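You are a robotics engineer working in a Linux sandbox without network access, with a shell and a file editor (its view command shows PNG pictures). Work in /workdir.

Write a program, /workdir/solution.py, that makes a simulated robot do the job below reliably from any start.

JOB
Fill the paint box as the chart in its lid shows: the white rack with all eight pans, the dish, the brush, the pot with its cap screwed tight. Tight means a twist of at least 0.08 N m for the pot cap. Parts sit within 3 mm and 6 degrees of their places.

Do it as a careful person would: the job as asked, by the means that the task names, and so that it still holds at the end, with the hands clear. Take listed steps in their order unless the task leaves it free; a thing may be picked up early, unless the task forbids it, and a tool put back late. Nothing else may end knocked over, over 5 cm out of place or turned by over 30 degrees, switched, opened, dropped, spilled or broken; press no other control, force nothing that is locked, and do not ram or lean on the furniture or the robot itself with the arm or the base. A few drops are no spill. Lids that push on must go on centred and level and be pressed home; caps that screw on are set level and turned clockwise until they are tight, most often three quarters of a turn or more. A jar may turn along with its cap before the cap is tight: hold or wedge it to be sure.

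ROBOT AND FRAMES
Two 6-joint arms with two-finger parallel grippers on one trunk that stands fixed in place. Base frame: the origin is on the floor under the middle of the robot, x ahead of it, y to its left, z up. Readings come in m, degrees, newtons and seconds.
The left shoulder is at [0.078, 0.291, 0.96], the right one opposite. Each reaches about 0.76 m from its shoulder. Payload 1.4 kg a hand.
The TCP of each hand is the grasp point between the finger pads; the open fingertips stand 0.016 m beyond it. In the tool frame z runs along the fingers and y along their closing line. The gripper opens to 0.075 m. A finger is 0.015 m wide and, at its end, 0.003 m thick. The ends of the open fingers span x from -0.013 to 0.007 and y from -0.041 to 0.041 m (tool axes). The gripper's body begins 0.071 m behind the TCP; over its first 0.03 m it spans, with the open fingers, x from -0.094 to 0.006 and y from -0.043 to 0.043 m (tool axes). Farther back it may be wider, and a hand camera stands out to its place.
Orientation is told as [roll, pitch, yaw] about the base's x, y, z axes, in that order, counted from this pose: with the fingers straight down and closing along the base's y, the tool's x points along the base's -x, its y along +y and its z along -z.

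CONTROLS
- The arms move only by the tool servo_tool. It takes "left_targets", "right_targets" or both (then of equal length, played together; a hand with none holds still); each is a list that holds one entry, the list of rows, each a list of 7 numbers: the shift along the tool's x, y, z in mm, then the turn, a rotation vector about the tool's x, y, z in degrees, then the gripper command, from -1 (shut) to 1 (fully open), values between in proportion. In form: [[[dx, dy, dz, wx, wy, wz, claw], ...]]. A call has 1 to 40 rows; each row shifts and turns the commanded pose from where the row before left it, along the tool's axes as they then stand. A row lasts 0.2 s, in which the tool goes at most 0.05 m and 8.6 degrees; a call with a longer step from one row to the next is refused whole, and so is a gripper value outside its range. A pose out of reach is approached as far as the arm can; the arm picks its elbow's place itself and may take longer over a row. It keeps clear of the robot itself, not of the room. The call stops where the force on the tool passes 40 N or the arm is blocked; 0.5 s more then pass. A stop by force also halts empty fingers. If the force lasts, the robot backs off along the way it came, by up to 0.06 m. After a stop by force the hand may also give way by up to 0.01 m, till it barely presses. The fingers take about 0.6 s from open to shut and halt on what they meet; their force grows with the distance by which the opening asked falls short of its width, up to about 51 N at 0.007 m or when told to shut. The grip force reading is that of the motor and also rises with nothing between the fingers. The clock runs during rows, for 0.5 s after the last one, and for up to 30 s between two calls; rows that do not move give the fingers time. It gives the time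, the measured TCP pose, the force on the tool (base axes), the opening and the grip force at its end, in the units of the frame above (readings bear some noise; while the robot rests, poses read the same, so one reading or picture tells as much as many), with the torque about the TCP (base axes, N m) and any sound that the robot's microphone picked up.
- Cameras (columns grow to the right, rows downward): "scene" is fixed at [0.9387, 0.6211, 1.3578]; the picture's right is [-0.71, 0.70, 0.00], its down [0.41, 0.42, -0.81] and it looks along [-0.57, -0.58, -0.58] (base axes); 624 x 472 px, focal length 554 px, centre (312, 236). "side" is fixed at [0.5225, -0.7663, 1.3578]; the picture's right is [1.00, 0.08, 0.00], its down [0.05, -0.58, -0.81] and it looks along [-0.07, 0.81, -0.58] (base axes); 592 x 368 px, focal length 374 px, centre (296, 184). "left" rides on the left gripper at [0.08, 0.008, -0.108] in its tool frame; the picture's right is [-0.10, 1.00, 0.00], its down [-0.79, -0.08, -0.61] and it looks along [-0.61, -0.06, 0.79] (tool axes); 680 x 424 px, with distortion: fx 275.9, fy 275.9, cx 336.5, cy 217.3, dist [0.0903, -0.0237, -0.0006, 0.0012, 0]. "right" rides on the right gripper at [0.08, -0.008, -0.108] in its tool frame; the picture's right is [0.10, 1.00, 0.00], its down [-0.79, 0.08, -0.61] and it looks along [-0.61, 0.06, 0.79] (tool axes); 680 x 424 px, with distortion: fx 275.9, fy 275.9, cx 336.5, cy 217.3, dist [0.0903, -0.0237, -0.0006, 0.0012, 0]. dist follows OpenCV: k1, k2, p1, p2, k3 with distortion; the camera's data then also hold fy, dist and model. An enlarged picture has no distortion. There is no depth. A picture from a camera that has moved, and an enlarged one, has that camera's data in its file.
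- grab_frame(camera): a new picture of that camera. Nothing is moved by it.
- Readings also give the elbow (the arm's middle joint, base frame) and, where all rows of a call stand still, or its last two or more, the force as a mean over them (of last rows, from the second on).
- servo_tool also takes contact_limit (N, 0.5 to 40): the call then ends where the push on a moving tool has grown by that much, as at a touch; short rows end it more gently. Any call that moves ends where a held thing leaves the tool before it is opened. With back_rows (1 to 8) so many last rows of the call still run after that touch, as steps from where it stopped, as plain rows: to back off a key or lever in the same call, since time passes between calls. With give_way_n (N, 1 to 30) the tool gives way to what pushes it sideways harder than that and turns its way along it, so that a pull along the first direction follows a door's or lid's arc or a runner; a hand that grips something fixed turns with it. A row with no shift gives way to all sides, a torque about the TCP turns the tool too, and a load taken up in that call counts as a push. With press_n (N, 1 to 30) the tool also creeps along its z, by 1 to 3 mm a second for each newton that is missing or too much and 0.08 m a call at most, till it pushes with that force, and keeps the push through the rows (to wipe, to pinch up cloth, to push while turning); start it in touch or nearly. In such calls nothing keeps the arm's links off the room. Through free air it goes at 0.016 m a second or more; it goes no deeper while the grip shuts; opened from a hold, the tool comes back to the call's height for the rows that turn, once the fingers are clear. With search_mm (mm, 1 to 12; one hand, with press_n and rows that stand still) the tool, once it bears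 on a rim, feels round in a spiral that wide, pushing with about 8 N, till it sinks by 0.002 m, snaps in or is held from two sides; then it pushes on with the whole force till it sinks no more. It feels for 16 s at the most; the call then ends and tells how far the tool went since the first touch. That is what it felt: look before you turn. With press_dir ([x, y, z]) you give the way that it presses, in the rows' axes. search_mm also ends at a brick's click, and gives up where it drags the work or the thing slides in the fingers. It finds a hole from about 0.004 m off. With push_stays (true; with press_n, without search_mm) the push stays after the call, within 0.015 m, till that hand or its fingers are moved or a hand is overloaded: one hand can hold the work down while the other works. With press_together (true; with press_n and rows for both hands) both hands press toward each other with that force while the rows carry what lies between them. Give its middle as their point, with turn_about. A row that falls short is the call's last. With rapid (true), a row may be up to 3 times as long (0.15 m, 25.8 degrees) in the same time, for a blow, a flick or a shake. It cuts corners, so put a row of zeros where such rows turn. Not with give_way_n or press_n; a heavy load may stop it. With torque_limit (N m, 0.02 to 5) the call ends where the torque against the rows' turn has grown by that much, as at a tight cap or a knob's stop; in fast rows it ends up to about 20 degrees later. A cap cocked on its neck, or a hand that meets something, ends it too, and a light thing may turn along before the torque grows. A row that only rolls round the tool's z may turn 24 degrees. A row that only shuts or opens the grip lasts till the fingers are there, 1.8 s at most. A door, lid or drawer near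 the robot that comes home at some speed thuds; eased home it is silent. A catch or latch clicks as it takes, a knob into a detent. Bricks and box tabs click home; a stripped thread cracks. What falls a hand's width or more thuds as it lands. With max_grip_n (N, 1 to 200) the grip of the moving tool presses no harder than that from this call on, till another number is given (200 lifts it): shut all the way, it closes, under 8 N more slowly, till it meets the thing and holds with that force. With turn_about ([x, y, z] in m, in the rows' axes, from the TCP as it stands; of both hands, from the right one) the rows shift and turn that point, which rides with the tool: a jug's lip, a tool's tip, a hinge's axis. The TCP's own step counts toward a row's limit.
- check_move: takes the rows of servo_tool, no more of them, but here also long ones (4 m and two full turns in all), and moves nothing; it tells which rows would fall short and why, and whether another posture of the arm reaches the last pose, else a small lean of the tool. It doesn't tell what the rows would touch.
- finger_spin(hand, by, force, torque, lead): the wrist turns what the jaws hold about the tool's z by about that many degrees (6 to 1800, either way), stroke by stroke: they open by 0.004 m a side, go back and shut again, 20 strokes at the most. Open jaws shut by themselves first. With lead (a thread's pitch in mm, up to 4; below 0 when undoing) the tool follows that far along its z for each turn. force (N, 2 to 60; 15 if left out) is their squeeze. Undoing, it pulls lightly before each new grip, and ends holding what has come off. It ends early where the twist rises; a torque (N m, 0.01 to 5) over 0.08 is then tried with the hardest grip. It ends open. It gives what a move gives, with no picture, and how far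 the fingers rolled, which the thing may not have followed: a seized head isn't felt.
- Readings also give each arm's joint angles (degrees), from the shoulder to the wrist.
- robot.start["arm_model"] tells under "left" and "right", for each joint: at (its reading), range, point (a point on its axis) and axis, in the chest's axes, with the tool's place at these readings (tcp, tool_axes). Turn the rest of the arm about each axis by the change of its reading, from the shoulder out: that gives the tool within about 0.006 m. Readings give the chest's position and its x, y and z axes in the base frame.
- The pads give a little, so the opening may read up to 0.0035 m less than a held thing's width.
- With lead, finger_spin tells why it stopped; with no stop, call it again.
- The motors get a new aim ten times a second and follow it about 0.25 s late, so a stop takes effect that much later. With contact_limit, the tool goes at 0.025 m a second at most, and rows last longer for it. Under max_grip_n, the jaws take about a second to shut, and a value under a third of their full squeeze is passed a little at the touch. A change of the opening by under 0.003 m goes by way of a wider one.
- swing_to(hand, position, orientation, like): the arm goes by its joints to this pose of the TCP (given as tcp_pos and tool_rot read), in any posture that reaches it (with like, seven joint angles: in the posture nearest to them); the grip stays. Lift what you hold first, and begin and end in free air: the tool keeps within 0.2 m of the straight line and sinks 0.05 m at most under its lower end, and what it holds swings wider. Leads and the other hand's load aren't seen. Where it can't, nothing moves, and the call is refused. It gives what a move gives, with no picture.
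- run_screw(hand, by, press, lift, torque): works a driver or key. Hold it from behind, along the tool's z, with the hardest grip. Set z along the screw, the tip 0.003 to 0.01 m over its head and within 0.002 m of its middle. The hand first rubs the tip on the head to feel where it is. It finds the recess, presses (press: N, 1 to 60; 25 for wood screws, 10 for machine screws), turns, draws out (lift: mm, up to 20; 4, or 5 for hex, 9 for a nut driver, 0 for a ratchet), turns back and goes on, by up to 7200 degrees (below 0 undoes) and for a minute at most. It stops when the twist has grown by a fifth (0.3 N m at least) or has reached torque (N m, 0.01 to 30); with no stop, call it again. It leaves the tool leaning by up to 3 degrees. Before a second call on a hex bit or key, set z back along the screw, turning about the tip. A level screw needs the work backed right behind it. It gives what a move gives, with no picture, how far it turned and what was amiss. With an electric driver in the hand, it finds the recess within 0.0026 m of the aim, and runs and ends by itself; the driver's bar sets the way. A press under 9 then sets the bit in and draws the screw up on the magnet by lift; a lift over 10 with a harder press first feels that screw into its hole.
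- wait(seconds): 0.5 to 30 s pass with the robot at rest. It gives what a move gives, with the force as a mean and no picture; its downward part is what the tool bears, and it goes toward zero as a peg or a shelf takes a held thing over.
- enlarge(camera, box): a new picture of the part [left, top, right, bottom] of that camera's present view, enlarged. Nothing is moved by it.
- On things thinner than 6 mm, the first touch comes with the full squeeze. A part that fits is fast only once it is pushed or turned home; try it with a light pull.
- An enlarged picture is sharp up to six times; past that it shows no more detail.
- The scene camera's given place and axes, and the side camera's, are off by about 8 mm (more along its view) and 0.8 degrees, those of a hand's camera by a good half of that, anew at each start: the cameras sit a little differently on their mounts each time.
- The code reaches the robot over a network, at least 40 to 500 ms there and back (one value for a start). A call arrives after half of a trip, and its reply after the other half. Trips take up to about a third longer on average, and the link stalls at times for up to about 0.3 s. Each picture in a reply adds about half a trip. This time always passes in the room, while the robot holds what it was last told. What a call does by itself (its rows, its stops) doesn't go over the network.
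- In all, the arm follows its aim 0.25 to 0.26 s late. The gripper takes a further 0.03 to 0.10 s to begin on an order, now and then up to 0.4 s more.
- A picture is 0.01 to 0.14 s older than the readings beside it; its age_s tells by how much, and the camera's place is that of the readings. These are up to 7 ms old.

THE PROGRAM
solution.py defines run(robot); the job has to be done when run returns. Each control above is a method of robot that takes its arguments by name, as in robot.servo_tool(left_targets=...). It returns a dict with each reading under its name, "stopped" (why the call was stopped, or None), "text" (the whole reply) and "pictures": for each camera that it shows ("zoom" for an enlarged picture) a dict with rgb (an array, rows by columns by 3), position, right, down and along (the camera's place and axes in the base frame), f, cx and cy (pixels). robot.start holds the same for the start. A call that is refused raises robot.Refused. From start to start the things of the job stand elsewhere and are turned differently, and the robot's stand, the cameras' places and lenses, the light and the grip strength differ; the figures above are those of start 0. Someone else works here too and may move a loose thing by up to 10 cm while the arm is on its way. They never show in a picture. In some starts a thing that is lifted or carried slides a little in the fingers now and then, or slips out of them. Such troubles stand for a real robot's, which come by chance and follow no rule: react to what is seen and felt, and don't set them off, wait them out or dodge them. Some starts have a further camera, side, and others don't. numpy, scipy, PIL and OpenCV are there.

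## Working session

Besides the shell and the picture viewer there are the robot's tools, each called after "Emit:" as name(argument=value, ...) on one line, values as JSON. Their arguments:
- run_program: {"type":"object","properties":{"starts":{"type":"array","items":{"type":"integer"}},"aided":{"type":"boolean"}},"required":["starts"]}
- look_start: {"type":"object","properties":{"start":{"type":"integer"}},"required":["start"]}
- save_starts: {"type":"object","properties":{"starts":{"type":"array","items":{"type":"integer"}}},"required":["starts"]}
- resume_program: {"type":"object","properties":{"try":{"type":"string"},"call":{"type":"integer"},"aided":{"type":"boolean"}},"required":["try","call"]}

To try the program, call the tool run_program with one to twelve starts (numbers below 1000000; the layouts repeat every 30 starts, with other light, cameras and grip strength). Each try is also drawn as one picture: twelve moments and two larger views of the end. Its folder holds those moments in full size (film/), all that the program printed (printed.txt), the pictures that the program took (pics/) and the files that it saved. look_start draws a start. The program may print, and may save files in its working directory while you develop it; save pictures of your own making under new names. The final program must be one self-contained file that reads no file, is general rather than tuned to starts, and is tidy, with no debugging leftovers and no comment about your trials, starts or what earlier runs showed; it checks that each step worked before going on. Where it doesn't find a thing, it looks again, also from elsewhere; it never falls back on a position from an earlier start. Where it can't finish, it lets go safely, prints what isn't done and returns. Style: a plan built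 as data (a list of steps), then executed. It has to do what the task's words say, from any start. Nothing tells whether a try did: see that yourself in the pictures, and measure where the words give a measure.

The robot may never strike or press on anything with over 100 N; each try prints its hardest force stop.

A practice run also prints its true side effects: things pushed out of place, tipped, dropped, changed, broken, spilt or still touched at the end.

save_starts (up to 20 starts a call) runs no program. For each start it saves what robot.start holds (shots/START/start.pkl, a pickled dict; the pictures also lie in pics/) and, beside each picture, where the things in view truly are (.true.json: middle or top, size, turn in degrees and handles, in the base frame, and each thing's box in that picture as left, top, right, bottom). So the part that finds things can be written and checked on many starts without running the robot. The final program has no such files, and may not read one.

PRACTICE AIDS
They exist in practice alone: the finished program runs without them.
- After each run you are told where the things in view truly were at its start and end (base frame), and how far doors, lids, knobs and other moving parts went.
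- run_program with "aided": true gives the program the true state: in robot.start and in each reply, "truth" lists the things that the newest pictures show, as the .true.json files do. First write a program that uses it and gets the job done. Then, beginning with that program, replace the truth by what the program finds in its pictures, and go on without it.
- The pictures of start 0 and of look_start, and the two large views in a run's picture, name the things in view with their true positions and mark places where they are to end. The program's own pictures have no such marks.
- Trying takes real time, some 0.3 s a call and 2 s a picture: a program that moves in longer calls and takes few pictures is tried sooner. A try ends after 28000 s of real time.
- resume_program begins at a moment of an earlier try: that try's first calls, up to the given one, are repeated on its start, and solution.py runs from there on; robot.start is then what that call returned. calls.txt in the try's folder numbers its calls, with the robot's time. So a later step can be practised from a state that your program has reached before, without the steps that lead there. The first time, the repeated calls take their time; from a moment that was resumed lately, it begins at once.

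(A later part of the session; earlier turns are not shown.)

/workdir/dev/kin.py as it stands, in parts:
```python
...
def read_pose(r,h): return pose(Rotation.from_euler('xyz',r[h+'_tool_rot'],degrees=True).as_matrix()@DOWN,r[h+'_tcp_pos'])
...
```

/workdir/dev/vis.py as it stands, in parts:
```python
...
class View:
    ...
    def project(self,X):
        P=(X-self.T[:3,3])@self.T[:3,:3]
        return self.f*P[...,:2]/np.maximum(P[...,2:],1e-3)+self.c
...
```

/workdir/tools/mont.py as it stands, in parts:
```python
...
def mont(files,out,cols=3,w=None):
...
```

```bash
cd /workdir; cat dev/vis.py; cat dev/geo.py; cat dev/G.json; cat solution.py
```

```text
import cv2
from scipy.spatial import ConvexHull
from kin import *
MM=1e-3
COLOUR=dict(table=(170,98,28),white=(205,185,150),wood=(78,50,32),lining=(170,145,100),brass=(170,115,20),teal=(36,100,76),
  handle=(165,40,28),steel=(160,140,110),hair=(85,48,28),finger=(42,35,28),paint=(100,100,100),paper=(150,130,95),
  yellow=(225,170,25),orange=(225,95,28),red=(185,35,28),pink=(228,130,128),purple=(90,42,85),blue=(42,72,125),green=(52,105,42),black=(48,42,34))
class Shape:
    """Convex solids (corners in mm, material, round) with points along their edges."""
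    def __init__(self,solids,step=2.0):
        planes,first,self.material,pts,tans,smooth=[],[],[],[],[],[]
        for corners,material,*rest in solids:
            v=np.asarray(corners,float)*MM
            hull=ConvexHull(v)
            _,keep,group=np.unique(hull.equations.round(5)+0.0,axis=0,return_index=True,return_inverse=True)
            group=group.ravel()
            first.append(len(planes)); planes+=list(hull.equations[keep]); self.material+=[material]*len(keep)
            for i,(tri,near) in enumerate(zip(hull.simplices,hull.neighbors)):
                for k,j in enumerate(near):
                    if j>i and group[i]!=group[j]:
                        a,b=v[np.delete(tri,k)]; length=np.linalg.norm(b-a); n=int(round(length/(step*MM)))
                        if length<0.4*step*MM: continue
                        n=max(n,1)
                        pts.append(a+np.outer((np.arange(n)+.5)/n,b-a)); tans.append(np.tile((b-a)/length,(n,1)))
        self.planes=np.array(planes,np.float32); self.first=np.array(first); self.material=np.array(self.material)
        self.last=np.r_[self.first[1:],len(planes)]
        self.corners=[np.asarray(s[0],float)*MM for s in solids]
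        self.lo=np.array([c.min(0) for c in self.corners]); self.hi=np.array([c.max(0) for c in self.corners])
        pts,tans=np.vstack(pts),np.vstack(tans)
        side=np.cross(tans,[.31,.53,.79]); side/=np.linalg.norm(side,axis=1)[:,None]; up=np.cross(tans,side)
        buried=np.ones(len(pts),bool)
        for a in np.arange(8)*np.pi/4:
            buried&=self.distance(pts+1e-4*(np.cos(a)*side+np.sin(a)*up))<0
        self.points,self.tangents=pts[~buried],tans[~buried]
    def distance(self,pts):
        return np.maximum.reduceat(pts.astype(np.float32)@self.planes[:,:3].T+self.planes[:,3],self.first,axis=1).min(1)
    def cast(self,T,eye,rays):
        o=T[:3,:3].T@(eye-T[:3,3]); d=(rays@T[:3,:3]).astype(np.float32)
        slope=d@self.planes[:,:3].T
        with np.errstate(divide='ignore',invalid='ignore'):
            t=-(self.planes[:,:3]@o+self.planes[:,3]).astype(np.float32)/slope
        entry=np.where(slope<0,t,np.float32(0))
        near=np.maximum.reduceat(entry,self.first,axis=1); far=np.minimum.reduceat(np.where(slope<0,np.float32(9),t),self.first,axis=1)
        near[(near>far)|(near<=0)]=9
        solid=near.argmin(1); depth=near[np.arange(len(d)),solid]
        index=np.arange(len(self.planes))
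        own=(index>=self.first[solid][:,None])&(index<self.last[solid][:,None])
        return depth,np.where(own,entry,-1).argmax(1)
def block(x,y,z,material): return ([(a,b,c) for a in x for b in y for c in z],material)
def frame(cx,cy,hx,hy,section,material):
    ring=[(1,1),(-1,1),(-1,-1),(1,-1)]
    return [([(cx+sx*(hx+o),cy+sy*(hy+o),z) for sx,sy in (ring[k-1],ring[k]) for o,z in section],material) for k in range(4)]
def pocket(cx,cy,hx,hy,z0,z1,wall,bevel,drop,material):
    return frame(cx,cy,hx,hy,[(0,z0),(0,z1-drop),(bevel,z1),(wall,z1),(wall,z0)],material)
def lathe(profile,material,n=24):
    a=np.arange(n)*2*np.pi/n
    return ([(r*np.cos(t),r*np.sin(t),z) for r,z in profile for t in a],material)
def tube(r0,r1,z0,z1,material,n=20):
    a=np.arange(n)*2*np.pi/n
    return [([(r*np.cos(t),r*np.sin(t),z) for t in (a[k-1],a[k]) for r in (r0,r1) for z in (z0,z1)],material) for k in range(n)]
def moved(solids,T): return [(np.asarray(v,float)@T[:3,:3].T+T[:3,3]/MM,m) for v,m in solids]

class View:
    def __init__(self,pic,gain=None):
        rgb=pic['rgb']; self.f,self.c=float(pic['f']),np.array([pic['cx'],pic['cy']],float)
        if 'dist' in pic:
            K=np.array([[self.f,0,self.c[0]-.5],[0,pic.get('fy',self.f),self.c[1]-.5],[0,0,1]]); N=K.copy(); N[1,1]=self.f
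            rgb=cv2.undistort(rgb,K,np.asarray(pic['dist'],float),None,N)
        self.c-=.5
        self.rgb=rgb; self.size=np.array(rgb.shape[1::-1])
        U,_,V=np.linalg.svd(np.c_[pic['right'],pic['down'],pic['along']])
        self.T=pose(U@V,pic['position']); self.gain=np.ones(3) if gain is None else gain
        self.cache={}
    def project(self,X):
        P=(X-self.T[:3,3])@self.T[:3,:3]
        return self.f*P[...,:2]/np.maximum(P[...,2:],1e-3)+self.c
    def rays(self,uv):
        d=np.concatenate([(uv-self.c)/self.f,np.ones_like(uv[...,:1])],-1)@self.T[:3,:3].T
        return d/np.linalg.norm(d,axis=-1,keepdims=True)
    def inside(self,uv,edge=3): return ((uv>edge)&(uv<self.size-1-edge)).all(-1)
    def sample(self,uv,blur=0.7):
        blur=round(blur,1)
        if blur not in self.cache: self.cache[blur]=cv2.GaussianBlur(self.rgb.astype(np.float32),(0,0),blur)/self.gain.astype(np.float32)
        uv=uv.astype(np.float32)
        return cv2.remap(self.cache[blur],uv[...,0],uv[...,1],cv2.INTER_LINEAR,borderMode=cv2.BORDER_REPLICATE)
def apply(T,X): return X@T[:3,:3].T+T[:3,3]
def trace(view,items,uv):
    rays=view.rays(uv); n=len(uv)
    depth=np.full(n,8.); who=np.full(n,-1); normal=np.tile([0,0,1.],(n,1)); material=np.full(n,'table','U8')
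    for k,(shape,T) in enumerate(items):
        mid=apply(T,(shape.lo.min(0)+shape.hi.max(0))/2)-view.T[:3,3]; radius=np.linalg.norm(shape.hi.max(0)-shape.lo.min(0))/2
        sel=np.flatnonzero(mid@mid-(rays@mid)**2<radius**2)
        if len(sel)==0: continue
        d,face=shape.cast(T,view.T[:3,3],rays[sel]); hit=d<depth[sel]; sel,face=sel[hit],face[hit]
        depth[sel]=d[hit]; who[sel]=k; normal[sel]=shape.planes[face,:3]@T[:3,:3].T; material[sel]=shape.material[face]
    return depth,who,normal,material
def shade(material,normal):
    names,index=np.unique(material,return_inverse=True)
    up=np.clip(normal[:,2],0,1)[:,None]
    return np.array([COLOUR[m] for m in names],float).reshape(-1,3)[index]*(up+(1-up)*np.array([.66,.57,.52]))
class Outline:
    """The edges of a shape that a view should show, with the colour step expected across each."""
    def __init__(self,view,shape,T,others=(),most=700,gap=1.5):
        X=apply(T,shape.points); uv=view.project(X); dist=np.linalg.norm(X-view.T[:3,3],axis=1)
        t=view.project(X+shape.tangents@T[:3,:3].T*1e-4)-uv; length=np.linalg.norm(t,axis=1)
        i=np.flatnonzero(view.inside(uv)&(length*dist/view.f>.25e-4))
        if len(i)>3*most: i=np.sort(np.random.default_rng(0).choice(i,3*most,replace=False))
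        uv,dist=uv[i],dist[i]; n=np.c_[-t[i,1],t[i,0]]/length[i,None]; m=len(i)
        depth,who,normal,material=trace(view,[(shape,T),*others],np.vstack([uv-.15*n,uv+.15*n]))
        slack=4e-4+dist/view.f
        on=(np.abs(depth-np.tile(dist,2))<np.tile(slack,2))&(who==0)
        keep=(on[:m]|on[m:])&(np.minimum(depth[:m],depth[m:])>dist-slack)
        keep&=(material[:m]!=material[m:])|((normal[:m]*normal[m:]).sum(1)<.8)
        i,uv,n=i[keep],uv[keep],n[keep]; m=len(i)
        _,who,normal,material=trace(view,[(shape,T),*others],np.vstack([uv-gap*n,uv+gap*n]))
        colour=shade(material,normal); a,b=colour[:m],colour[m:]
        spread=.05*(a[:,:,None]*a[:,None]+b[:,:,None]*b[:,None])+150*np.eye(3)
        u=np.linalg.solve(spread,(b-a)[:,:,None])[:,:,0]; power=(u*(b-a)).sum(1)
        keep=power>.6
        self.local=shape.points[i[keep]]; self.normal=n[keep]; self.axis=u[keep]/power[keep,None]
        self.weight=np.clip(power[keep]/6,.15,1); self.labels=np.c_[material[:m],material[m:]][keep]
        self.view=view
    def response(self,uv,reach,blur):
        s=np.arange(-reach-2,reach+3)*max(1,blur/1.5)
        prof=(self.view.sample(uv[:,None]+s[None,:,None]*self.normal[:,None],blur)*self.axis[:,None]).sum(2)
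        return s[2:-2],(prof[:,3:-1]-prof[:,1:-3])*.7+(prof[:,4:]-prof[:,:-4])*.3
    def match(self,T,reach):
        uv=self.view.project(apply(T,self.local))
        s,r=self.response(uv,reach+1,.7)
        peak=(r[:,1:-1]>=r[:,:-2])&(r[:,1:-1]>r[:,2:])
        k=(np.where(peak,np.clip(r[:,1:-1],0,.5)+.1*r[:,1:-1],0)*np.exp(-.5*(s[1:-1]/(.7*reach))**2)).argmax(1)+1
        j=np.arange(len(k)); a,b,c=r[j,k-1],r[j,k],r[j,k+1]
        off=s[k]+np.clip(.5*(a-c)/np.minimum(a-2*b+c,-1e-6),-.5,.5)
        return uv+off[:,None]*self.normal,np.clip(b/.3-.2,0,1)*peak[j,k-1]*self.view.inside(uv)
    def jacobian(self,T,pivot):
        v=self.view; X=apply(T,self.local); P=(X-v.T[:3,3])@v.T[:3,:3]
        g=np.c_[self.normal,-(self.normal*P[:,:2]).sum(1)/P[:,2]]*(v.f/P[:,2:])@v.T[:3,:3].T
        return np.c_[g,np.cross(X-pivot,g)]
def nudge(T,d): return pose(rv(d[3:])@T[:3,:3],T[:3,3]+d[:3])
def offset(T,A): return np.r_[T[:3,3]-A[:3,3],lg(T[:3,:3]@A[:3,:3].T)]
def sigma(xy,z,tilt,yaw): return np.array([xy*MM,xy*MM,z*MM,*np.radians([tilt,tilt,yaw])])
class Fit:
    pass
def refine(view,shape,T,prior,cov,others=(),reaches=(8,5,3,3),most=700):
    info0=np.linalg.inv(cov); fit=Fit(); fit.quality=0; fit.T=T; fit.count=0
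    for stage,reach in enumerate(reaches):
        if stage in (0,2): o=Outline(view,shape,T,others,most)
        if len(o.local)<12: return fit
        q,strength=o.match(T,reach)
        for it in range(4):
            r=((q-view.project(apply(T,o.local)))*o.normal).sum(1); J=o.jacobian(T,T[:3,3])
            c=max(.8,reach*(.6,.45,.3,.25)[it]); w=o.weight*strength/(1+(r/c)**2)**2
            w=w*min(1,40/max(w.sum(),1e-9))/.7**2
            info=J.T@(J*w[:,None])
            T=nudge(T,np.linalg.solve(info+info0,J.T@(w*r)-info0@offset(T,prior)))
    r=((q-view.project(apply(T,o.local)))*o.normal).sum(1)
    fit.T,fit.info,fit.outline,fit.count,fit.r,fit.strength,fit.q=T,info,o,len(r),r,strength,q
    fit.quality=float((o.weight*strength*np.exp(-.5*(r/1.3)**2)).sum()/o.weight.sum())
    return fit
def search(view,shape,T,span,turn,others=(),lift=0,most=160):
    """Best of a grid of shifts along the table and turns, from coarse to fine."""
    for level in range(3):
        o=Outline(view,shape,T,others,most*2,gap=2.5)
        if len(o.local)<12: return T,0
        k=np.random.default_rng(0).permutation(len(o.local))[:most]
        X=apply(T,o.local[k])-T[:3,3]; scale=view.f/np.linalg.norm(T[:3,3]-view.T[:3,3])
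        step=max(span/7,1.2/scale); radius=np.sqrt((X[:,:2]**2).sum(1).mean())
        g=np.arange(-np.ceil(span/step),np.ceil(span/step)+1)*step; da=min(step/radius,.2); n=np.ceil(turn/da)
        shifts=np.stack(np.meshgrid(g,g,[0]),-1).reshape(-1,3); blur=max(.7,.4*step*scale); best=(-1,None)
        for a in np.arange(-n,n+1)*da:
            uv=view.project((X@Rz(a).T+T[:3,3])[None]+shifts[:,None]); e=o.normal[k]*(1+1.2*blur)
            r=((view.sample(uv+e,blur)-view.sample(uv-e,blur))*o.axis[k]).sum(2)
            score=(np.clip(r,-.15,.5)*view.inside(uv))@o.weight[k]/o.weight[k].sum()*2
            if score.max()>best[0]: best=(score.max(),np.r_[shifts[score.argmax()],0,0,a])
        T=nudge(T,best[1])
        if step*scale<3.5: break
        span,turn=step*1.5,min(turn,da*1.5)
    return T,best[0]
def draw(view,fits,k=2,crop=True):
    im=cv2.resize(np.ascontiguousarray(view.rgb[:,:,::-1]),None,fx=k,fy=k,interpolation=cv2.INTER_CUBIC);U=[]
    for f in fits:
        if not f.count: continue
        uv=view.project(apply(f.T,f.outline.local));U.append(uv)
        for u,r,s in zip(uv,f.r,f.strength):
            cv2.circle(im,tuple(int(x) for x in (((u+.5)*k-.5)*8).round()),8,(0,255,0) if abs(r)<1.3 and s>.3 else (255,0,255),-1,cv2.LINE_AA,3)
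    if crop and U:
        U=np.vstack(U)*k;lo=np.maximum(U.min(0)-25,0).astype(int);hi=(U.max(0)+25).astype(int);im=im[lo[1]:hi[1],lo[0]:hi[0]]
    return im
from vis import *
G=dict(
box=dict(hx=68,hy=125,wall=6,h=18,floor=5,rx=41,ry=0,rhx=19,rhy=112,rh=11,dx=-8,dy=-30,dhx=19,dhy=61,dh=11,px=-20.5,py=87,phx=20.7,ph=15,bx=-49,by=-28,bhx=10,bhy=82,bh=9,pw=3,bev=1.5,drop=2,c1=2,c2=-58,cw=4,ch=13,ct=26,ci=7,co=9.3,lid=30),
rack=dict(hx=15.5,hy=10,wall=2.5,bev=1.4,drop=2,floor=2.5,h=9,pitch=25.5,y0=21,bx=18,by=111,kx=12,ky=5,kh=28),
pan=dict(hx=15,hy=9.5,h=14.5,px=14,py=8.5,ph=15.5),
dish=dict(hx=16,hy=18,wall=2,floor=2,h=16,pitch=40),
pot=dict(hx=20,h=20,ri=12,ro=15,top=28,hin=12.5,hs=17),
cap=dict(r=18.3,h=12,rt=17.5),
brush=dict(y0=78,r0=4,y1=66,r=6,y2=-42,r2=5.5,y3=-60,r3=4,y4=-66,r4=4,y5=-78))
def solids(name,g,paint='green'):
    g=type('g',(),g)
    if name=='box':
        s=frame(0,0,g.hx-g.wall,g.hy-g.wall,[(0,0),(0,g.h),(g.wall,g.h),(g.wall,0)],'wood')+[block((g.wall-g.hx,g.hx-g.wall),(g.wall-g.hy,g.hy-g.wall),(0,g.floor),'lining')]
        for p in ((g.rx,g.ry,g.rhx,g.rhy,g.floor,g.rh),(g.dx,g.dy,g.dhx,g.dhy,g.floor,g.dh),(g.px,g.py,g.phx,g.phx,g.floor,g.ph),(g.bx,g.by,g.bhx,g.bhy,g.floor,g.bh)):
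            s+=pocket(*p,g.pw,g.bev,g.drop,'wood')
        for y in (g.c1,g.c2):
            s+=[block((g.bx-g.co,g.bx+g.co),(y-g.cw,y+g.cw),(g.floor,g.ch),'brass')]+[block((g.bx+k*g.ci,g.bx+k*g.co),(y-g.cw,y+g.cw),(g.ch,g.ct),'brass') for k in(-1,1)]
        return s
    if name=='lid':
        s=frame(-g.hx-1.5,0,g.hx-g.wall,g.hy-g.wall,[(0,0),(0,g.lid),(g.wall,g.lid),(g.wall,0)],'wood')+[block((-2*g.hx-1.5,-1.5),(-g.hy,g.hy),(g.lid-4,g.lid),'wood')]
        return moved(s,pose(Ry(np.radians(110)),((g.hx+1.5)*MM,0,g.h*MM)))
    if name=='rack':
        s=[block((-g.bx,g.bx),(-g.by,g.by),(0,g.floor),'white'),block((-g.kx,g.kx),(-g.ky,g.ky),(g.floor,g.kh),'white')]
        for k in range(4):
            for sg in (-1,1): s+=pocket(0,sg*(g.y0+k*g.pitch),g.hx,g.hy,g.floor,g.h,g.wall,g.bev,g.drop,'white')
        return s
    if name=='pan': return [block((-g.hx,g.hx),(-g.hy,g.hy),(0,g.h),'white'),block((-g.px,g.px),(-g.py,g.py),(g.h,g.ph),paint)]
    if name=='dish':
        s=[block((-g.hx,g.hx),(-g.pitch-g.hy,g.pitch+g.hy),(0,g.floor),'white')]
        for k in (-1,0,1): s+=frame(0,k*g.pitch,g.hx,g.hy,[(0,0),(0,g.h),(g.wall,g.h),(g.wall,0)],'white')
        return s
    if name=='pot': return [block((-g.hx,g.hx),(-g.hx,g.hx),(0,g.h),'teal')]+tube(g.ri,g.ro,g.h,g.top,'teal')
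    if name=='cap': return [lathe([(g.r,0),(g.r,g.h-.8),(g.rt,g.h)],'white',32)]
    if name=='brush':
        return moved([lathe([(g.r0,g.y0),(g.r,g.y1),(g.r,g.y2)],'handle',16),lathe([(g.r2,g.y2),(g.r3,g.y3)],'steel',16),lathe([(g.r3,g.y3),(g.r4,g.y4),(.3,g.y5)],'hair',16)],pose(Rx(-np.pi/2),(0,0,.006)))
NAME={'paint box':'box','pan rack':'rack','mixing dish':'dish','paint brush':'brush','water pot':'pot','pot cap':'cap'}
def tpose(t): return pose(Rz(np.radians(t['yaw']+90)),[*t['centre'][:2],.76])
STEP=dict(box=4,rack=2.5,pan=1.2,dish=2.5,pot=2,cap=2,brush=2.5,lid=6)
def shape(n,paint='green',g=None): return Shape(solids(n,g or G['box' if n=='lid' else n],paint),STEP[n])
G['finger']=dict(xf=6.5,xb=-6.5,zt=16,t0=2,t1=8,t2=15,t3=24,b1=-31,b2=-50,b3=-96,i1=0,i2=.7,i3=2,z1=-10,xf1=6.5,xf3=6.5)
def finger_solids(width,g=None):
    g=type('g',(),g or G['finger']);w=width/MM/2
    L=[(g.zt,g.xb,g.xf,0,g.t0),(g.z1,g.b1,g.xf1,g.i1,g.t1),(-30,g.b2,(g.xf1+g.xf3)/2,g.i2,g.t2),(-55,g.b3,g.xf3,g.i3,g.t3),(-70,g.b3,g.xf3,g.i3,g.t3)]
    return [([(x,s*(w+y),z) for z,x0,x1,y0,y1 in L[k:k+2] for x in(x0,x1) for y in(y0,y1)],'finger') for s in(-1,1) for k in range(4)]
BODY=[block((-94,6),(-42,42),(-87,-70),'finger')]
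def hand_shape(width): return Shape(finger_solids(width)+BODY,2)
def hand_points(width):
    s=Shape(finger_solids(width)+BODY+[block((-72,-16),(-28,28),(-195,-87),'finger'),block((70,103),(-20,20),(-138,-105),'finger'),block((-134,-72),(-28,28),(-195,-138),'finger')],12)
    return s.points
{"box": {"hx": 67.72, "hy": 125, "wall": 6.7, "h": 16.88, "floor": 7.45, "rx": 39.52, "ry": 0.01, "rhx": 18.26, "rhy": 111.39, "rh": 12.36, "dx": -7.92, "dy": -30.05, "dhx": 18.3, "dhy": 60.45, "dh": 11.35, "px": -20.91, "py": 84.96, "phx": 20.25, "ph": 15.44, "bx": -47.85, "by": -29.98, "bhx": 9.62, "bhy": 81.43, "bh": 10.01, "pw": 3.13, "bev": 0.3, "drop": 1.0, "c1": -0.09, "c2": -60.02, "cw": 3.91, "ch": 14.88, "ct": 26, "ci": 6.87, "co": 9.36, "lid": 30}, "rack": {"hx": 15.18, "hy": 9.51, "wall": 2.93, "bev": 0.82, "drop": 3.68, "floor": 2.64, "h": 8.59, "pitch": 25.49, "y0": 20.46, "bx": 18.12, "by": 111, "kx": 11.63, "ky": 5.3, "kh": 25.72}, "pan": {"hx": 14.84, "hy": 9.33, "h": 13.12, "px": 14.65, "py": 9.13, "ph": 13.37}, "dish": {"hx": 16.27, "hy": 18.07, "wall": 1.82, "floor": 1.53, "h": 15.03, "pitch": 40.1}, "pot": {"hx": 19.92, "h": 19.29, "ri": 11.63, "ro": 14.54, "top": 27.01, "hin": 12.5, "hs": 17}, "cap": {"r": 18.59, "h": 10.7, "rt": 18.43}, "brush": {"y0": 78, "r0": 4.01, "y1": 65.04, "r": 5.61, "y2": -37.9, "r2": 5.55, "y3": -57.94, "r3": 3.97, "y4": -65.2, "r4": 4.33, "y5": -78.88}}import sys; sys.path.insert(0,'/workdir/dev')
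from h import *
from geo import *
def run(robot):
    d=Dev(robot);rng=np.random.default_rng(int(abs(robot.start['left_tcp_pos'][1])*1e4))
    B=tpose(d.truth['paint box']);lid=shape('lid');HP=hand_points(.075)
    def ok(h,T):
        if margin(ik(h,T))<4: return False
        X=apply(T,HP)
        return X[:,2].min()>.815 and lid.distance(apply(inv(B),X)).min()>.025 and X[:,1].min()>B[1,3]-.33 and X[:,0].min()>.2
    for h,o in (('left','right'),('right','left')):
        moveq(d,o,tool((.25,.42*SIDE[o],.98),25*SIDE[o]))
        moveq(d,h,tool((B[0,3]-.1,B[1,3]+SIDE[h]*.22,.87),0,10))
        for c in (-1,-.4,.3,1):
            moveq(d,h,d.cmd[h],c,still=2);d.pic(h,[340-170,230-106,340+170,230+106],'fingers')
        n=0
        for tries in range(30000):
            p=np.array([B[0,3]+rng.uniform(-.15,.08),B[1,3]+SIDE[h]*rng.uniform(-.1,.33),rng.uniform(.835,.88)])
            T=tool(p,np.degrees(np.arctan2(p[1]-.3*SIDE[h],p[0]-.06))+rng.uniform(-85,85),rng.uniform(-10,35),rng.uniform(-8,8))
            if not ok(h,T): continue
            a,b=ik(h,d.cmd[h]),ik(h,T)
            if not all(ok(h,fk(h,a+(b-a)*t)) for t in np.linspace(.1,.9,9)): continue
            moveq(d,h,T,-1. if False else None,still=1);d.pic(h,tag='cal');n+=1
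            if n==26: break
        U=d.cmd[h].copy()
        moveq(d,h,fk(h,ik(h,U)+np.radians([0,-25,10,0,0,0])))
    d.save()
```

```bash
cd /workdir; cat tools/ba.py | head -80; cat tools/mont.py; ls runs/007_start3 runs/007_start3/pics | head -40
```

```text
import sys,pickle,time,json; sys.path.insert(0,'dev');sys.path.insert(0,'tools')
from geo import *
from mont import mont
import scipy.sparse as sp
def owner(shape,pts):
    A=[];off=0
    for c in shape.corners:
        h=ConvexHull(c);E={tuple(sorted((t[i],t[j]))) for t in h.simplices for i,j in((0,1),(1,2),(0,2))}
        A+=[(a+off,b+off) for a,b in E];off+=len(c)
    A=np.array(A);V=np.vstack(shape.corners);a,d=V[A[:,0]],V[A[:,1]]-V[A[:,0]]
    t=np.clip(((pts[:,None]-a)*d).sum(2)/(d*d).sum(1),0,1);e=np.linalg.norm(a+t[...,None]*d-pts[:,None],axis=2)+1e-6*np.linalg.norm(d,axis=1)
    k=e.argmin(1);return A[k],t[np.arange(len(k)),k]
data=pickle.load(open('view/geo.pkl','rb'))
obs=[];i=0
for st in (2,3,4,11,15):
    log,P=pickle.load(open(f'runs/004_start{st}/log.pkl','rb'))
    for p in P:
        n,v,f=data[i];i+=1
        if f.quality>.45: obs.append(dict(n=n,v=v,T=f.T,key=(st,p['cam']),T0=tpose(p['truth'][p['tag']]),okey=(st,n)))
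log,P=pickle.load(open(f'runs/005_start4/log.pkl','rb'))
S={n:shape(n) for n in STEP}
for j,p in enumerate(P):
    nm={'clip':'paint box','potp':'paint box','rack':'pan rack','pan':'green paint pan','dish':'mixing dish','cap':'pot cap','pot':'water pot'}.get(p['tag'])
    if nm:
        n=NAME.get(nm,'pan');v=View(p);T0=tpose(p['truth'][nm])
        T,sc=search(v,S[n],T0,.02,.1);f=refine(v,S[n],T,T,np.diag(sigma(10,10,4,4)**2),reaches=(14,8,5,3,3))
        print(n,sc,f.quality,(offset(f.T,T0)*[1e3,1e3,1e3,57,57,57]).round(1))
        if f.quality>.3: obs.append(dict(n=n,v=v,T=f.T,key=('h',j),T0=T0,okey=(4,n)))
FIX={'box':['hy','lid','ct'],'rack':['by'],'pan':[],'dish':[],'pot':['hin','hs'],'cap':[],'brush':['y0']}
names=[(n,k) for n in G for k in G[n] if k not in FIX[n]];G0={n:dict(G[n]) for n in G}
# camera correction D (world twist about 0.5,0,0.76): apparent pose = D*true
cams={};objs={}
for o in obs:
    objs.setdefault(o['okey'],o['T0'].copy())
    if o['key'] not in cams: cams[o['key']]=o['T']@inv(o['T0'])
ck=list(cams);ok=list(objs);NG=len(names);N=NG+6*len(ck)+3*len(ok);piv=np.array([.5,0,.76])
T0s={o['okey']:o['T0'] for o in obs}
for it in range(9):
    S={n:shape(n) for n in STEP};H=np.zeros((N,N));g=np.zeros(N);Q={}
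    dV={}
    for n,k in names:
        a=dict(G[n]);a[k]+=.01
        dV[n,k]=(np.vstack([np.asarray(s[0],float) for s in solids(n,a)])*MM-np.vstack(S[n].corners))/.01
    for o in obs:
        n,v=o['n'],o['v'];oth=[(S['lid'],o['T'])] if n=='box' else []
        f=refine(v,S[n],o['T'],o['T'],np.diag(sigma(5,5,2,2)**2),oth,reaches=(4,3,3) if o['key'][0]!='h' else (6,5,4));o['T']=f.T;o['f']=f
        T=cams[o['key']]@objs[o['okey']];ol=f.outline
        r=((f.q-v.project(apply(T,ol.local)))*ol.normal).sum(1);Jp=ol.jacobian(T,piv);w=ol.weight*f.strength/(1+(f.r/1.5)**2)**2*.2
        Q.setdefault(n,[]).append(f.quality)
        ab,t=owner(S[n],ol.local);J=np.zeros((len(r),N))
        for c,(m,k) in enumerate(names):
            if m==n: J[:,c]=((dV[m,k][ab[:,0]]*(1-t[:,None])+dV[m,k][ab[:,1]]*t[:,None])@T[:3,:3].T*Jp[:,:3]).sum(1)
        c=NG+6*ck.index(o['key']);J[:,c:c+6]=Jp
        c=NG+6*len(ck)+3*ok.index(o['okey']);J[:,c:c+3]=ol.jacobian(T,T[:3,3])[:,[0,1,5]]
        H+=J.T@(J*w[:,None]);g+=J.T@(w*r)
    for c,(m,k) in enumerate(names): H[c,c]+=1/1.5**2;g[c]-=(G[m][k]-G0[m][k])/6**2
    for i,k in enumerate(ck): c=NG+6*i;H[range(c,c+6),range(c,c+6)]+=1/sigma(30,30,5,5)**2
    for i,k in enumerate(ok):
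        c=NG+6*len(ck)+3*i;s=np.array([.0004,.0004,.006]);H[range(c,c+3),range(c,c+3)]+=1/s**2;g[c:c+3]-=offset(objs[k],T0s[k])[[0,1,5]]/s**2
    d=np.linalg.solve(H,g)
    for c,(m,k) in enumerate(names): G[m][k]=round(float(G[m][k]+d[c]),2)
    for m in('box','rack'): G[m]['bev']=min(max(G[m]['bev'],.3),G[m].get('pw',G[m]['wall'])-.2);G[m]['drop']=max(G[m]['drop'],.5)
    G['cap']['rt']=min(G['cap']['rt'],G['cap']['r']-.1)
    for i,k in enumerate(ck): e=d[NG+6*i:NG+6*i+6];cams[k]=pose(rv(e[3:]),piv-rv(e[3:])@piv+e[:3])@cams[k]
    for i,k in enumerate(ok): e=d[NG+6*len(ck)+3*i:][:3];objs[k]=nudge(objs[k],np.r_[e[:2],0,0,0,e[2]])
    print(it,{n:round(np.mean(q),2) for n,q in Q.items()})
for n in G: print(n,G[n])
json.dump(G,open('dev/G.json','w'))
pickle.dump(obs,open('view/obs.pkl','wb'))
import cv2,sys,numpy as np
def mont(files,out,cols=3,w=None):
    ims=[cv2.imread(f) if isinstance(f,str) else f for f in files]
    if w: ims=[cv2.resize(i,(w,int(i.shape[0]*w/i.shape[1])),interpolation=cv2.INTER_AREA if w<i.shape[1] else cv2.INTER_CUBIC) for i in ims]
    H=max(i.shape[0] for i in ims);W=max(i.shape[1] for i in ims)
    rows=(len(ims)+cols-1)//cols
    M=np.zeros((rows*H,cols*W,3),np.uint8)
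    for k,i in enumerate(ims):
        M[k//cols*H:k//cols*H+i.shape[0],k%cols*W:k%cols*W+i.shape[1]]=i
    cv2.imwrite(out,M)
if __name__=='__main__':
    mont(sys.argv[4:],sys.argv[1],int(sys.argv[2]),int(sys.argv[3]) or None)
runs/007_start3:
calls.txt
film
film.png
log.pkl
pics
printed.txt
solution.py

runs/007_start3/pics:
000_left.json
000_left.png
000_right.json
000_right.png
000_scene.json
000_scene.png
000_side.json
000_side.png
005_zoom.json
005_zoom.png
007_zoom.json
007_zoom.png
010_zoom.json
010_zoom.png
012_zoom.json
012_zoom.png
014_left.json
014_left.png
017_left.json
017_left.png
020_left.json
020_left.png
023_left.json
023_left.png
026_left.json
026_left.png
029_left.json
029_left.png
031_left.json
031_left.png
```

View /workdir/start0/pics/000_scene.png

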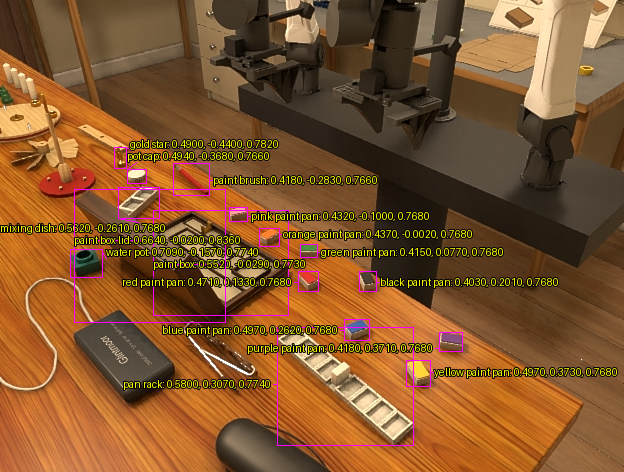

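```bash
cd /workdir; cat > tools/c0.py <<'E'
import sys,pickle; sys.path.insert(0,'dev');sys.path.insert(0,'tools')
from geo import *
from mont import mont
log,P=pickle.load(open('runs/007_start3/log.pkl','rb'))
print([p['tag'] for p in P]); print(P[5].keys(), P[5]['read'].keys())
mont([P[i]['rgb'][:,:,::-1] for i in (0,1,3,5,8,36)],'view/a.png',2,680)
E
python tools/c0.py
```

```text
['fingers', 'fingers', 'fingers', 'fingers', 'cal', 'cal', 'cal', 'cal', 'cal', 'cal', 'cal', 'cal', 'cal', 'cal', 'cal', 'cal', 'cal', 'cal', 'cal', 'cal', 'cal', 'cal', 'cal', 'cal', 'cal', 'cal', 'cal', 'cal', 'cal', 'cal', 'fingers', 'fingers', 'fingers', 'fingers', 'cal', 'cal', 'cal', 'cal', 'cal', 'cal', 'cal', 'cal', 'cal', 'cal', 'cal', 'cal', 'cal', 'cal', 'cal', 'cal', 'cal', 'cal', 'cal', 'cal', 'cal', 'cal', 'cal', 'cal', 'cal', 'cal']
dict_keys(['position', 'right', 'down', 'along', 'f', 'cx', 'cy', 'fy', 'dist', 'model', 'age_s', 'rgb', 'cam', 'tag', 'box', 'read', 'truth', 'cmd']) dict_keys(['stopped', 'clock', 'left_tcp_pos', 'left_tool_rot', 'left_wrist_force', 'left_torque', 'left_width', 'left_grip_force', 'left_joint angles', 'left_elbow', 'right_tcp_pos', 'right_tool_rot', 'right_wrist_force', 'right_torque', 'right_width', 'right_grip_force', 'right_joint angles', 'right_elbow', "left joints allow a turn about the tool's z of", 'chest position', 'chest axes'])
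```

View /workdir/view/a.png

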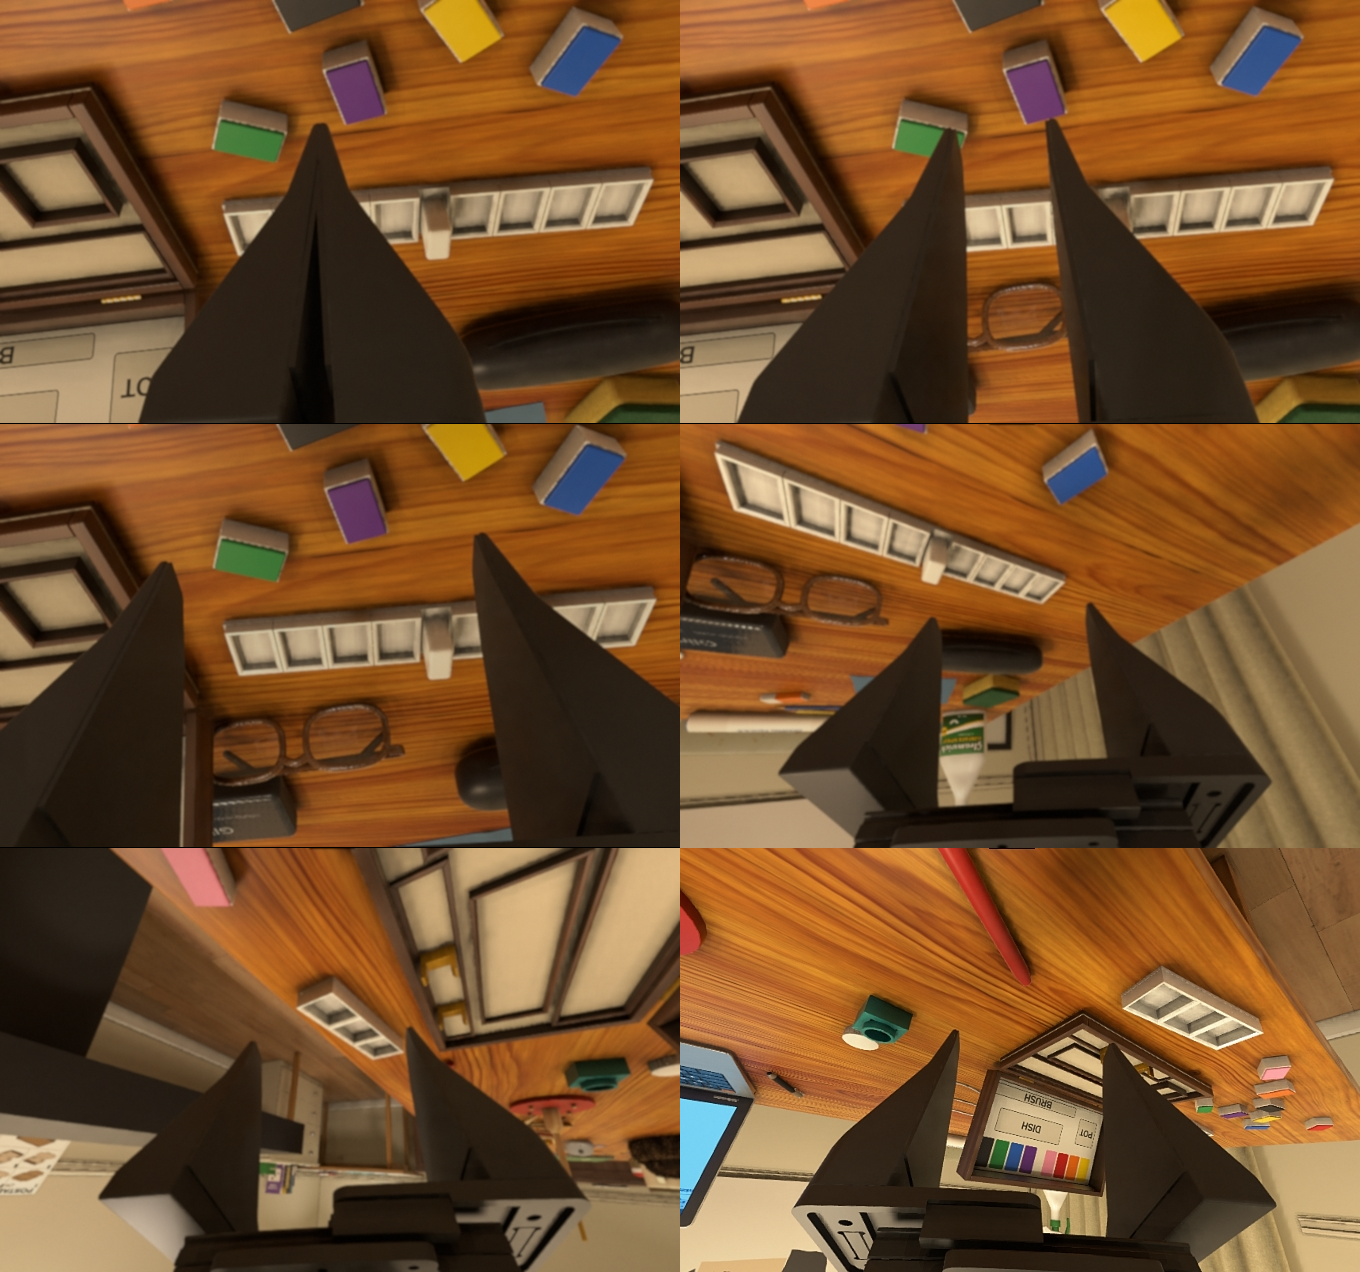

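```bash
cd /workdir; cat > tools/fb.py <<'E'
import sys,pickle,time,json; sys.path.insert(0,'dev');sys.path.insert(0,'tools')
from geo import *
from mont import mont
from scipy.optimize import least_squares
# finger contour model: front-outer edge and back-inner edge as polylines (tool mm), y measured from the pad plane
P0=dict(xt=5.,xb=-5.,t0=2.5,z1=-3.,t1=6.,z2=-40.,t2=21.,t3=24.,xf=6.5,b1=-12.,zb1=8.,b2=-50.,i2=.7,ztip=15.5,zr=13.,tr=3.)
def contour(p,w):
    p=type('p',(),p)
    outer=np.array([(p.xt,p.t0,16),(p.xf,p.tr,p.zr),(p.xf,p.t1,p.z1),(p.xf,p.t2,p.z2)])
    inner=np.array([(p.xb,0,16),(p.b1,0,p.zb1),(p.b2,p.i2,-30)])
    tip=np.array([(p.xb,0,16),(p.xb,p.t0,16)])
    return outer,inner,tip
obs=[]
for st in (3,4,11,15):
    log,P=pickle.load(open(f'runs/007_start{st}/log.pkl','rb'))
    for p in P:
        if p['tag']=='fingers':
            v=View(p);T=read_pose(p['read'],p['cam']);v.T=inv(T)@v.T;obs.append((st,p['cam'],p['read'][p['cam']+'_width'],v))
            print(st,p['cam'],obs[-1][2],(v.T[:3,3]*1e3).round(2),v.f)
ims=[]
for st,h,w,v in obs:
    if st in (3,11) and w>.07:
        for s in (-1,1):
            u=v.project(np.array([0,s*(w/2+.001),.016])).astype(int)
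            ims.append(cv2.resize(v.rgb[u[1]-40:u[1]+80,u[0]-45:u[0]+45,::-1],None,fx=3,fy=3,interpolation=cv2.INTER_CUBIC));cv2.circle(ims[-1],(135,120),3,(0,255,0))
mont(ims,'view/a.png',4)
E
python tools/fb.py; python - <<'E'
import pickle
for r in ('005_start4','006_start0'):
    log,P=pickle.load(open(f'/workdir/runs/{r}/log.pkl','rb'))
    print([(p['tag'],p['cam'],p['box'],p['read']['right_width']) for p in P if 'fing' in p['tag']])
E
```

```text
3 left 0.0 [  79.31    7.43 -107.98] 557.9
3 left 0.0219 [  79.24    7.43 -108.03] 557.9
3 left 0.0489 [  79.3     7.15 -107.92] 557.9
3 left 0.075 [  79.07    7.55 -108.09] 557.9
3 right 0.0001 [  80.37   -8.61 -107.87] 557.9
3 right 0.0222 [  80.28   -8.71 -108.02] 557.9
3 right 0.0491 [  80.38   -8.71 -108.04] 557.9
3 right 0.0752 [  80.28   -8.81 -108.03] 557.9
4 left 0.0 [  79.14    7.17 -107.79] 557.9
4 left 0.0221 [  79.1     7.17 -107.81] 557.9
4 left 0.0488 [  79.14    7.17 -107.79] 557.9
4 left 0.0748 [  79.39    7.56 -108.14] 557.9
4 right 0.0002 [  79.78   -8.09 -108.02] 557.9
4 right 0.022 [  79.95   -8.09 -107.98] 557.9
4 right 0.0491 [  79.93   -8.09 -108.08] 557.9
4 right 0.075 [  79.93   -7.99 -108.08] 557.9
11 left 0.0001 [  79.59    6.64 -108.58] 557.9
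11 left 0.0218 [  80.06    6.96 -108.45] 557.9
11 left 0.0491 [  79.96    6.96 -108.44] 557.9
11 left 0.0747 [  80.06    6.96 -108.45] 557.9
11 right 0.0 [  80.71   -7.41 -108.11] 557.9
11 right 0.022 [  80.8    -7.4  -107.95] 557.9
11 right 0.0493 [  80.7    -7.5  -107.94] 557.9
11 right 0.0748 [  80.7    -7.6  -107.93] 557.9
15 left 0.0001 [  80.37    8.45 -108.46] 557.9
15 left 0.022 [  80.28    8.35 -108.61] 557.9
15 left 0.049 [  80.27    8.35 -108.44] 557.9
15 left 0.0754 [  80.31    8.35 -108.42] 557.9
15 right 0.0001 [  79.31   -7.68 -107.93] 557.9
15 right 0.022 [  79.41   -7.68 -107.95] 557.9
15 right 0.0487 [  79.44   -7.7  -107.84] 557.9
15 right 0.0752 [  79.2    -7.62 -107.81] 557.9
[('fingers', 'right', [170, 94, 510, 306], 0.075), ('fingers', 'right', [170, 94, 510, 306], 0.056), ('fingers', 'right', [170, 94, 510, 306], 0.038), ('fingers', 'right', [170, 94, 510, 306], 0.0191), ('fingers', 'right', [170, 94, 510, 306], 0.0)]
[('fingers', 'right', [170, 124, 510, 336], 0.0752), ('fingers', 'right', [170, 124, 510, 336], 0.0557), ('fingers', 'right', [170, 124, 510, 336], 0.0381), ('fingers', 'right', [170, 124, 510, 336], 0.0189), ('fingers', 'right', [170, 124, 510, 336], 0.0)]
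```

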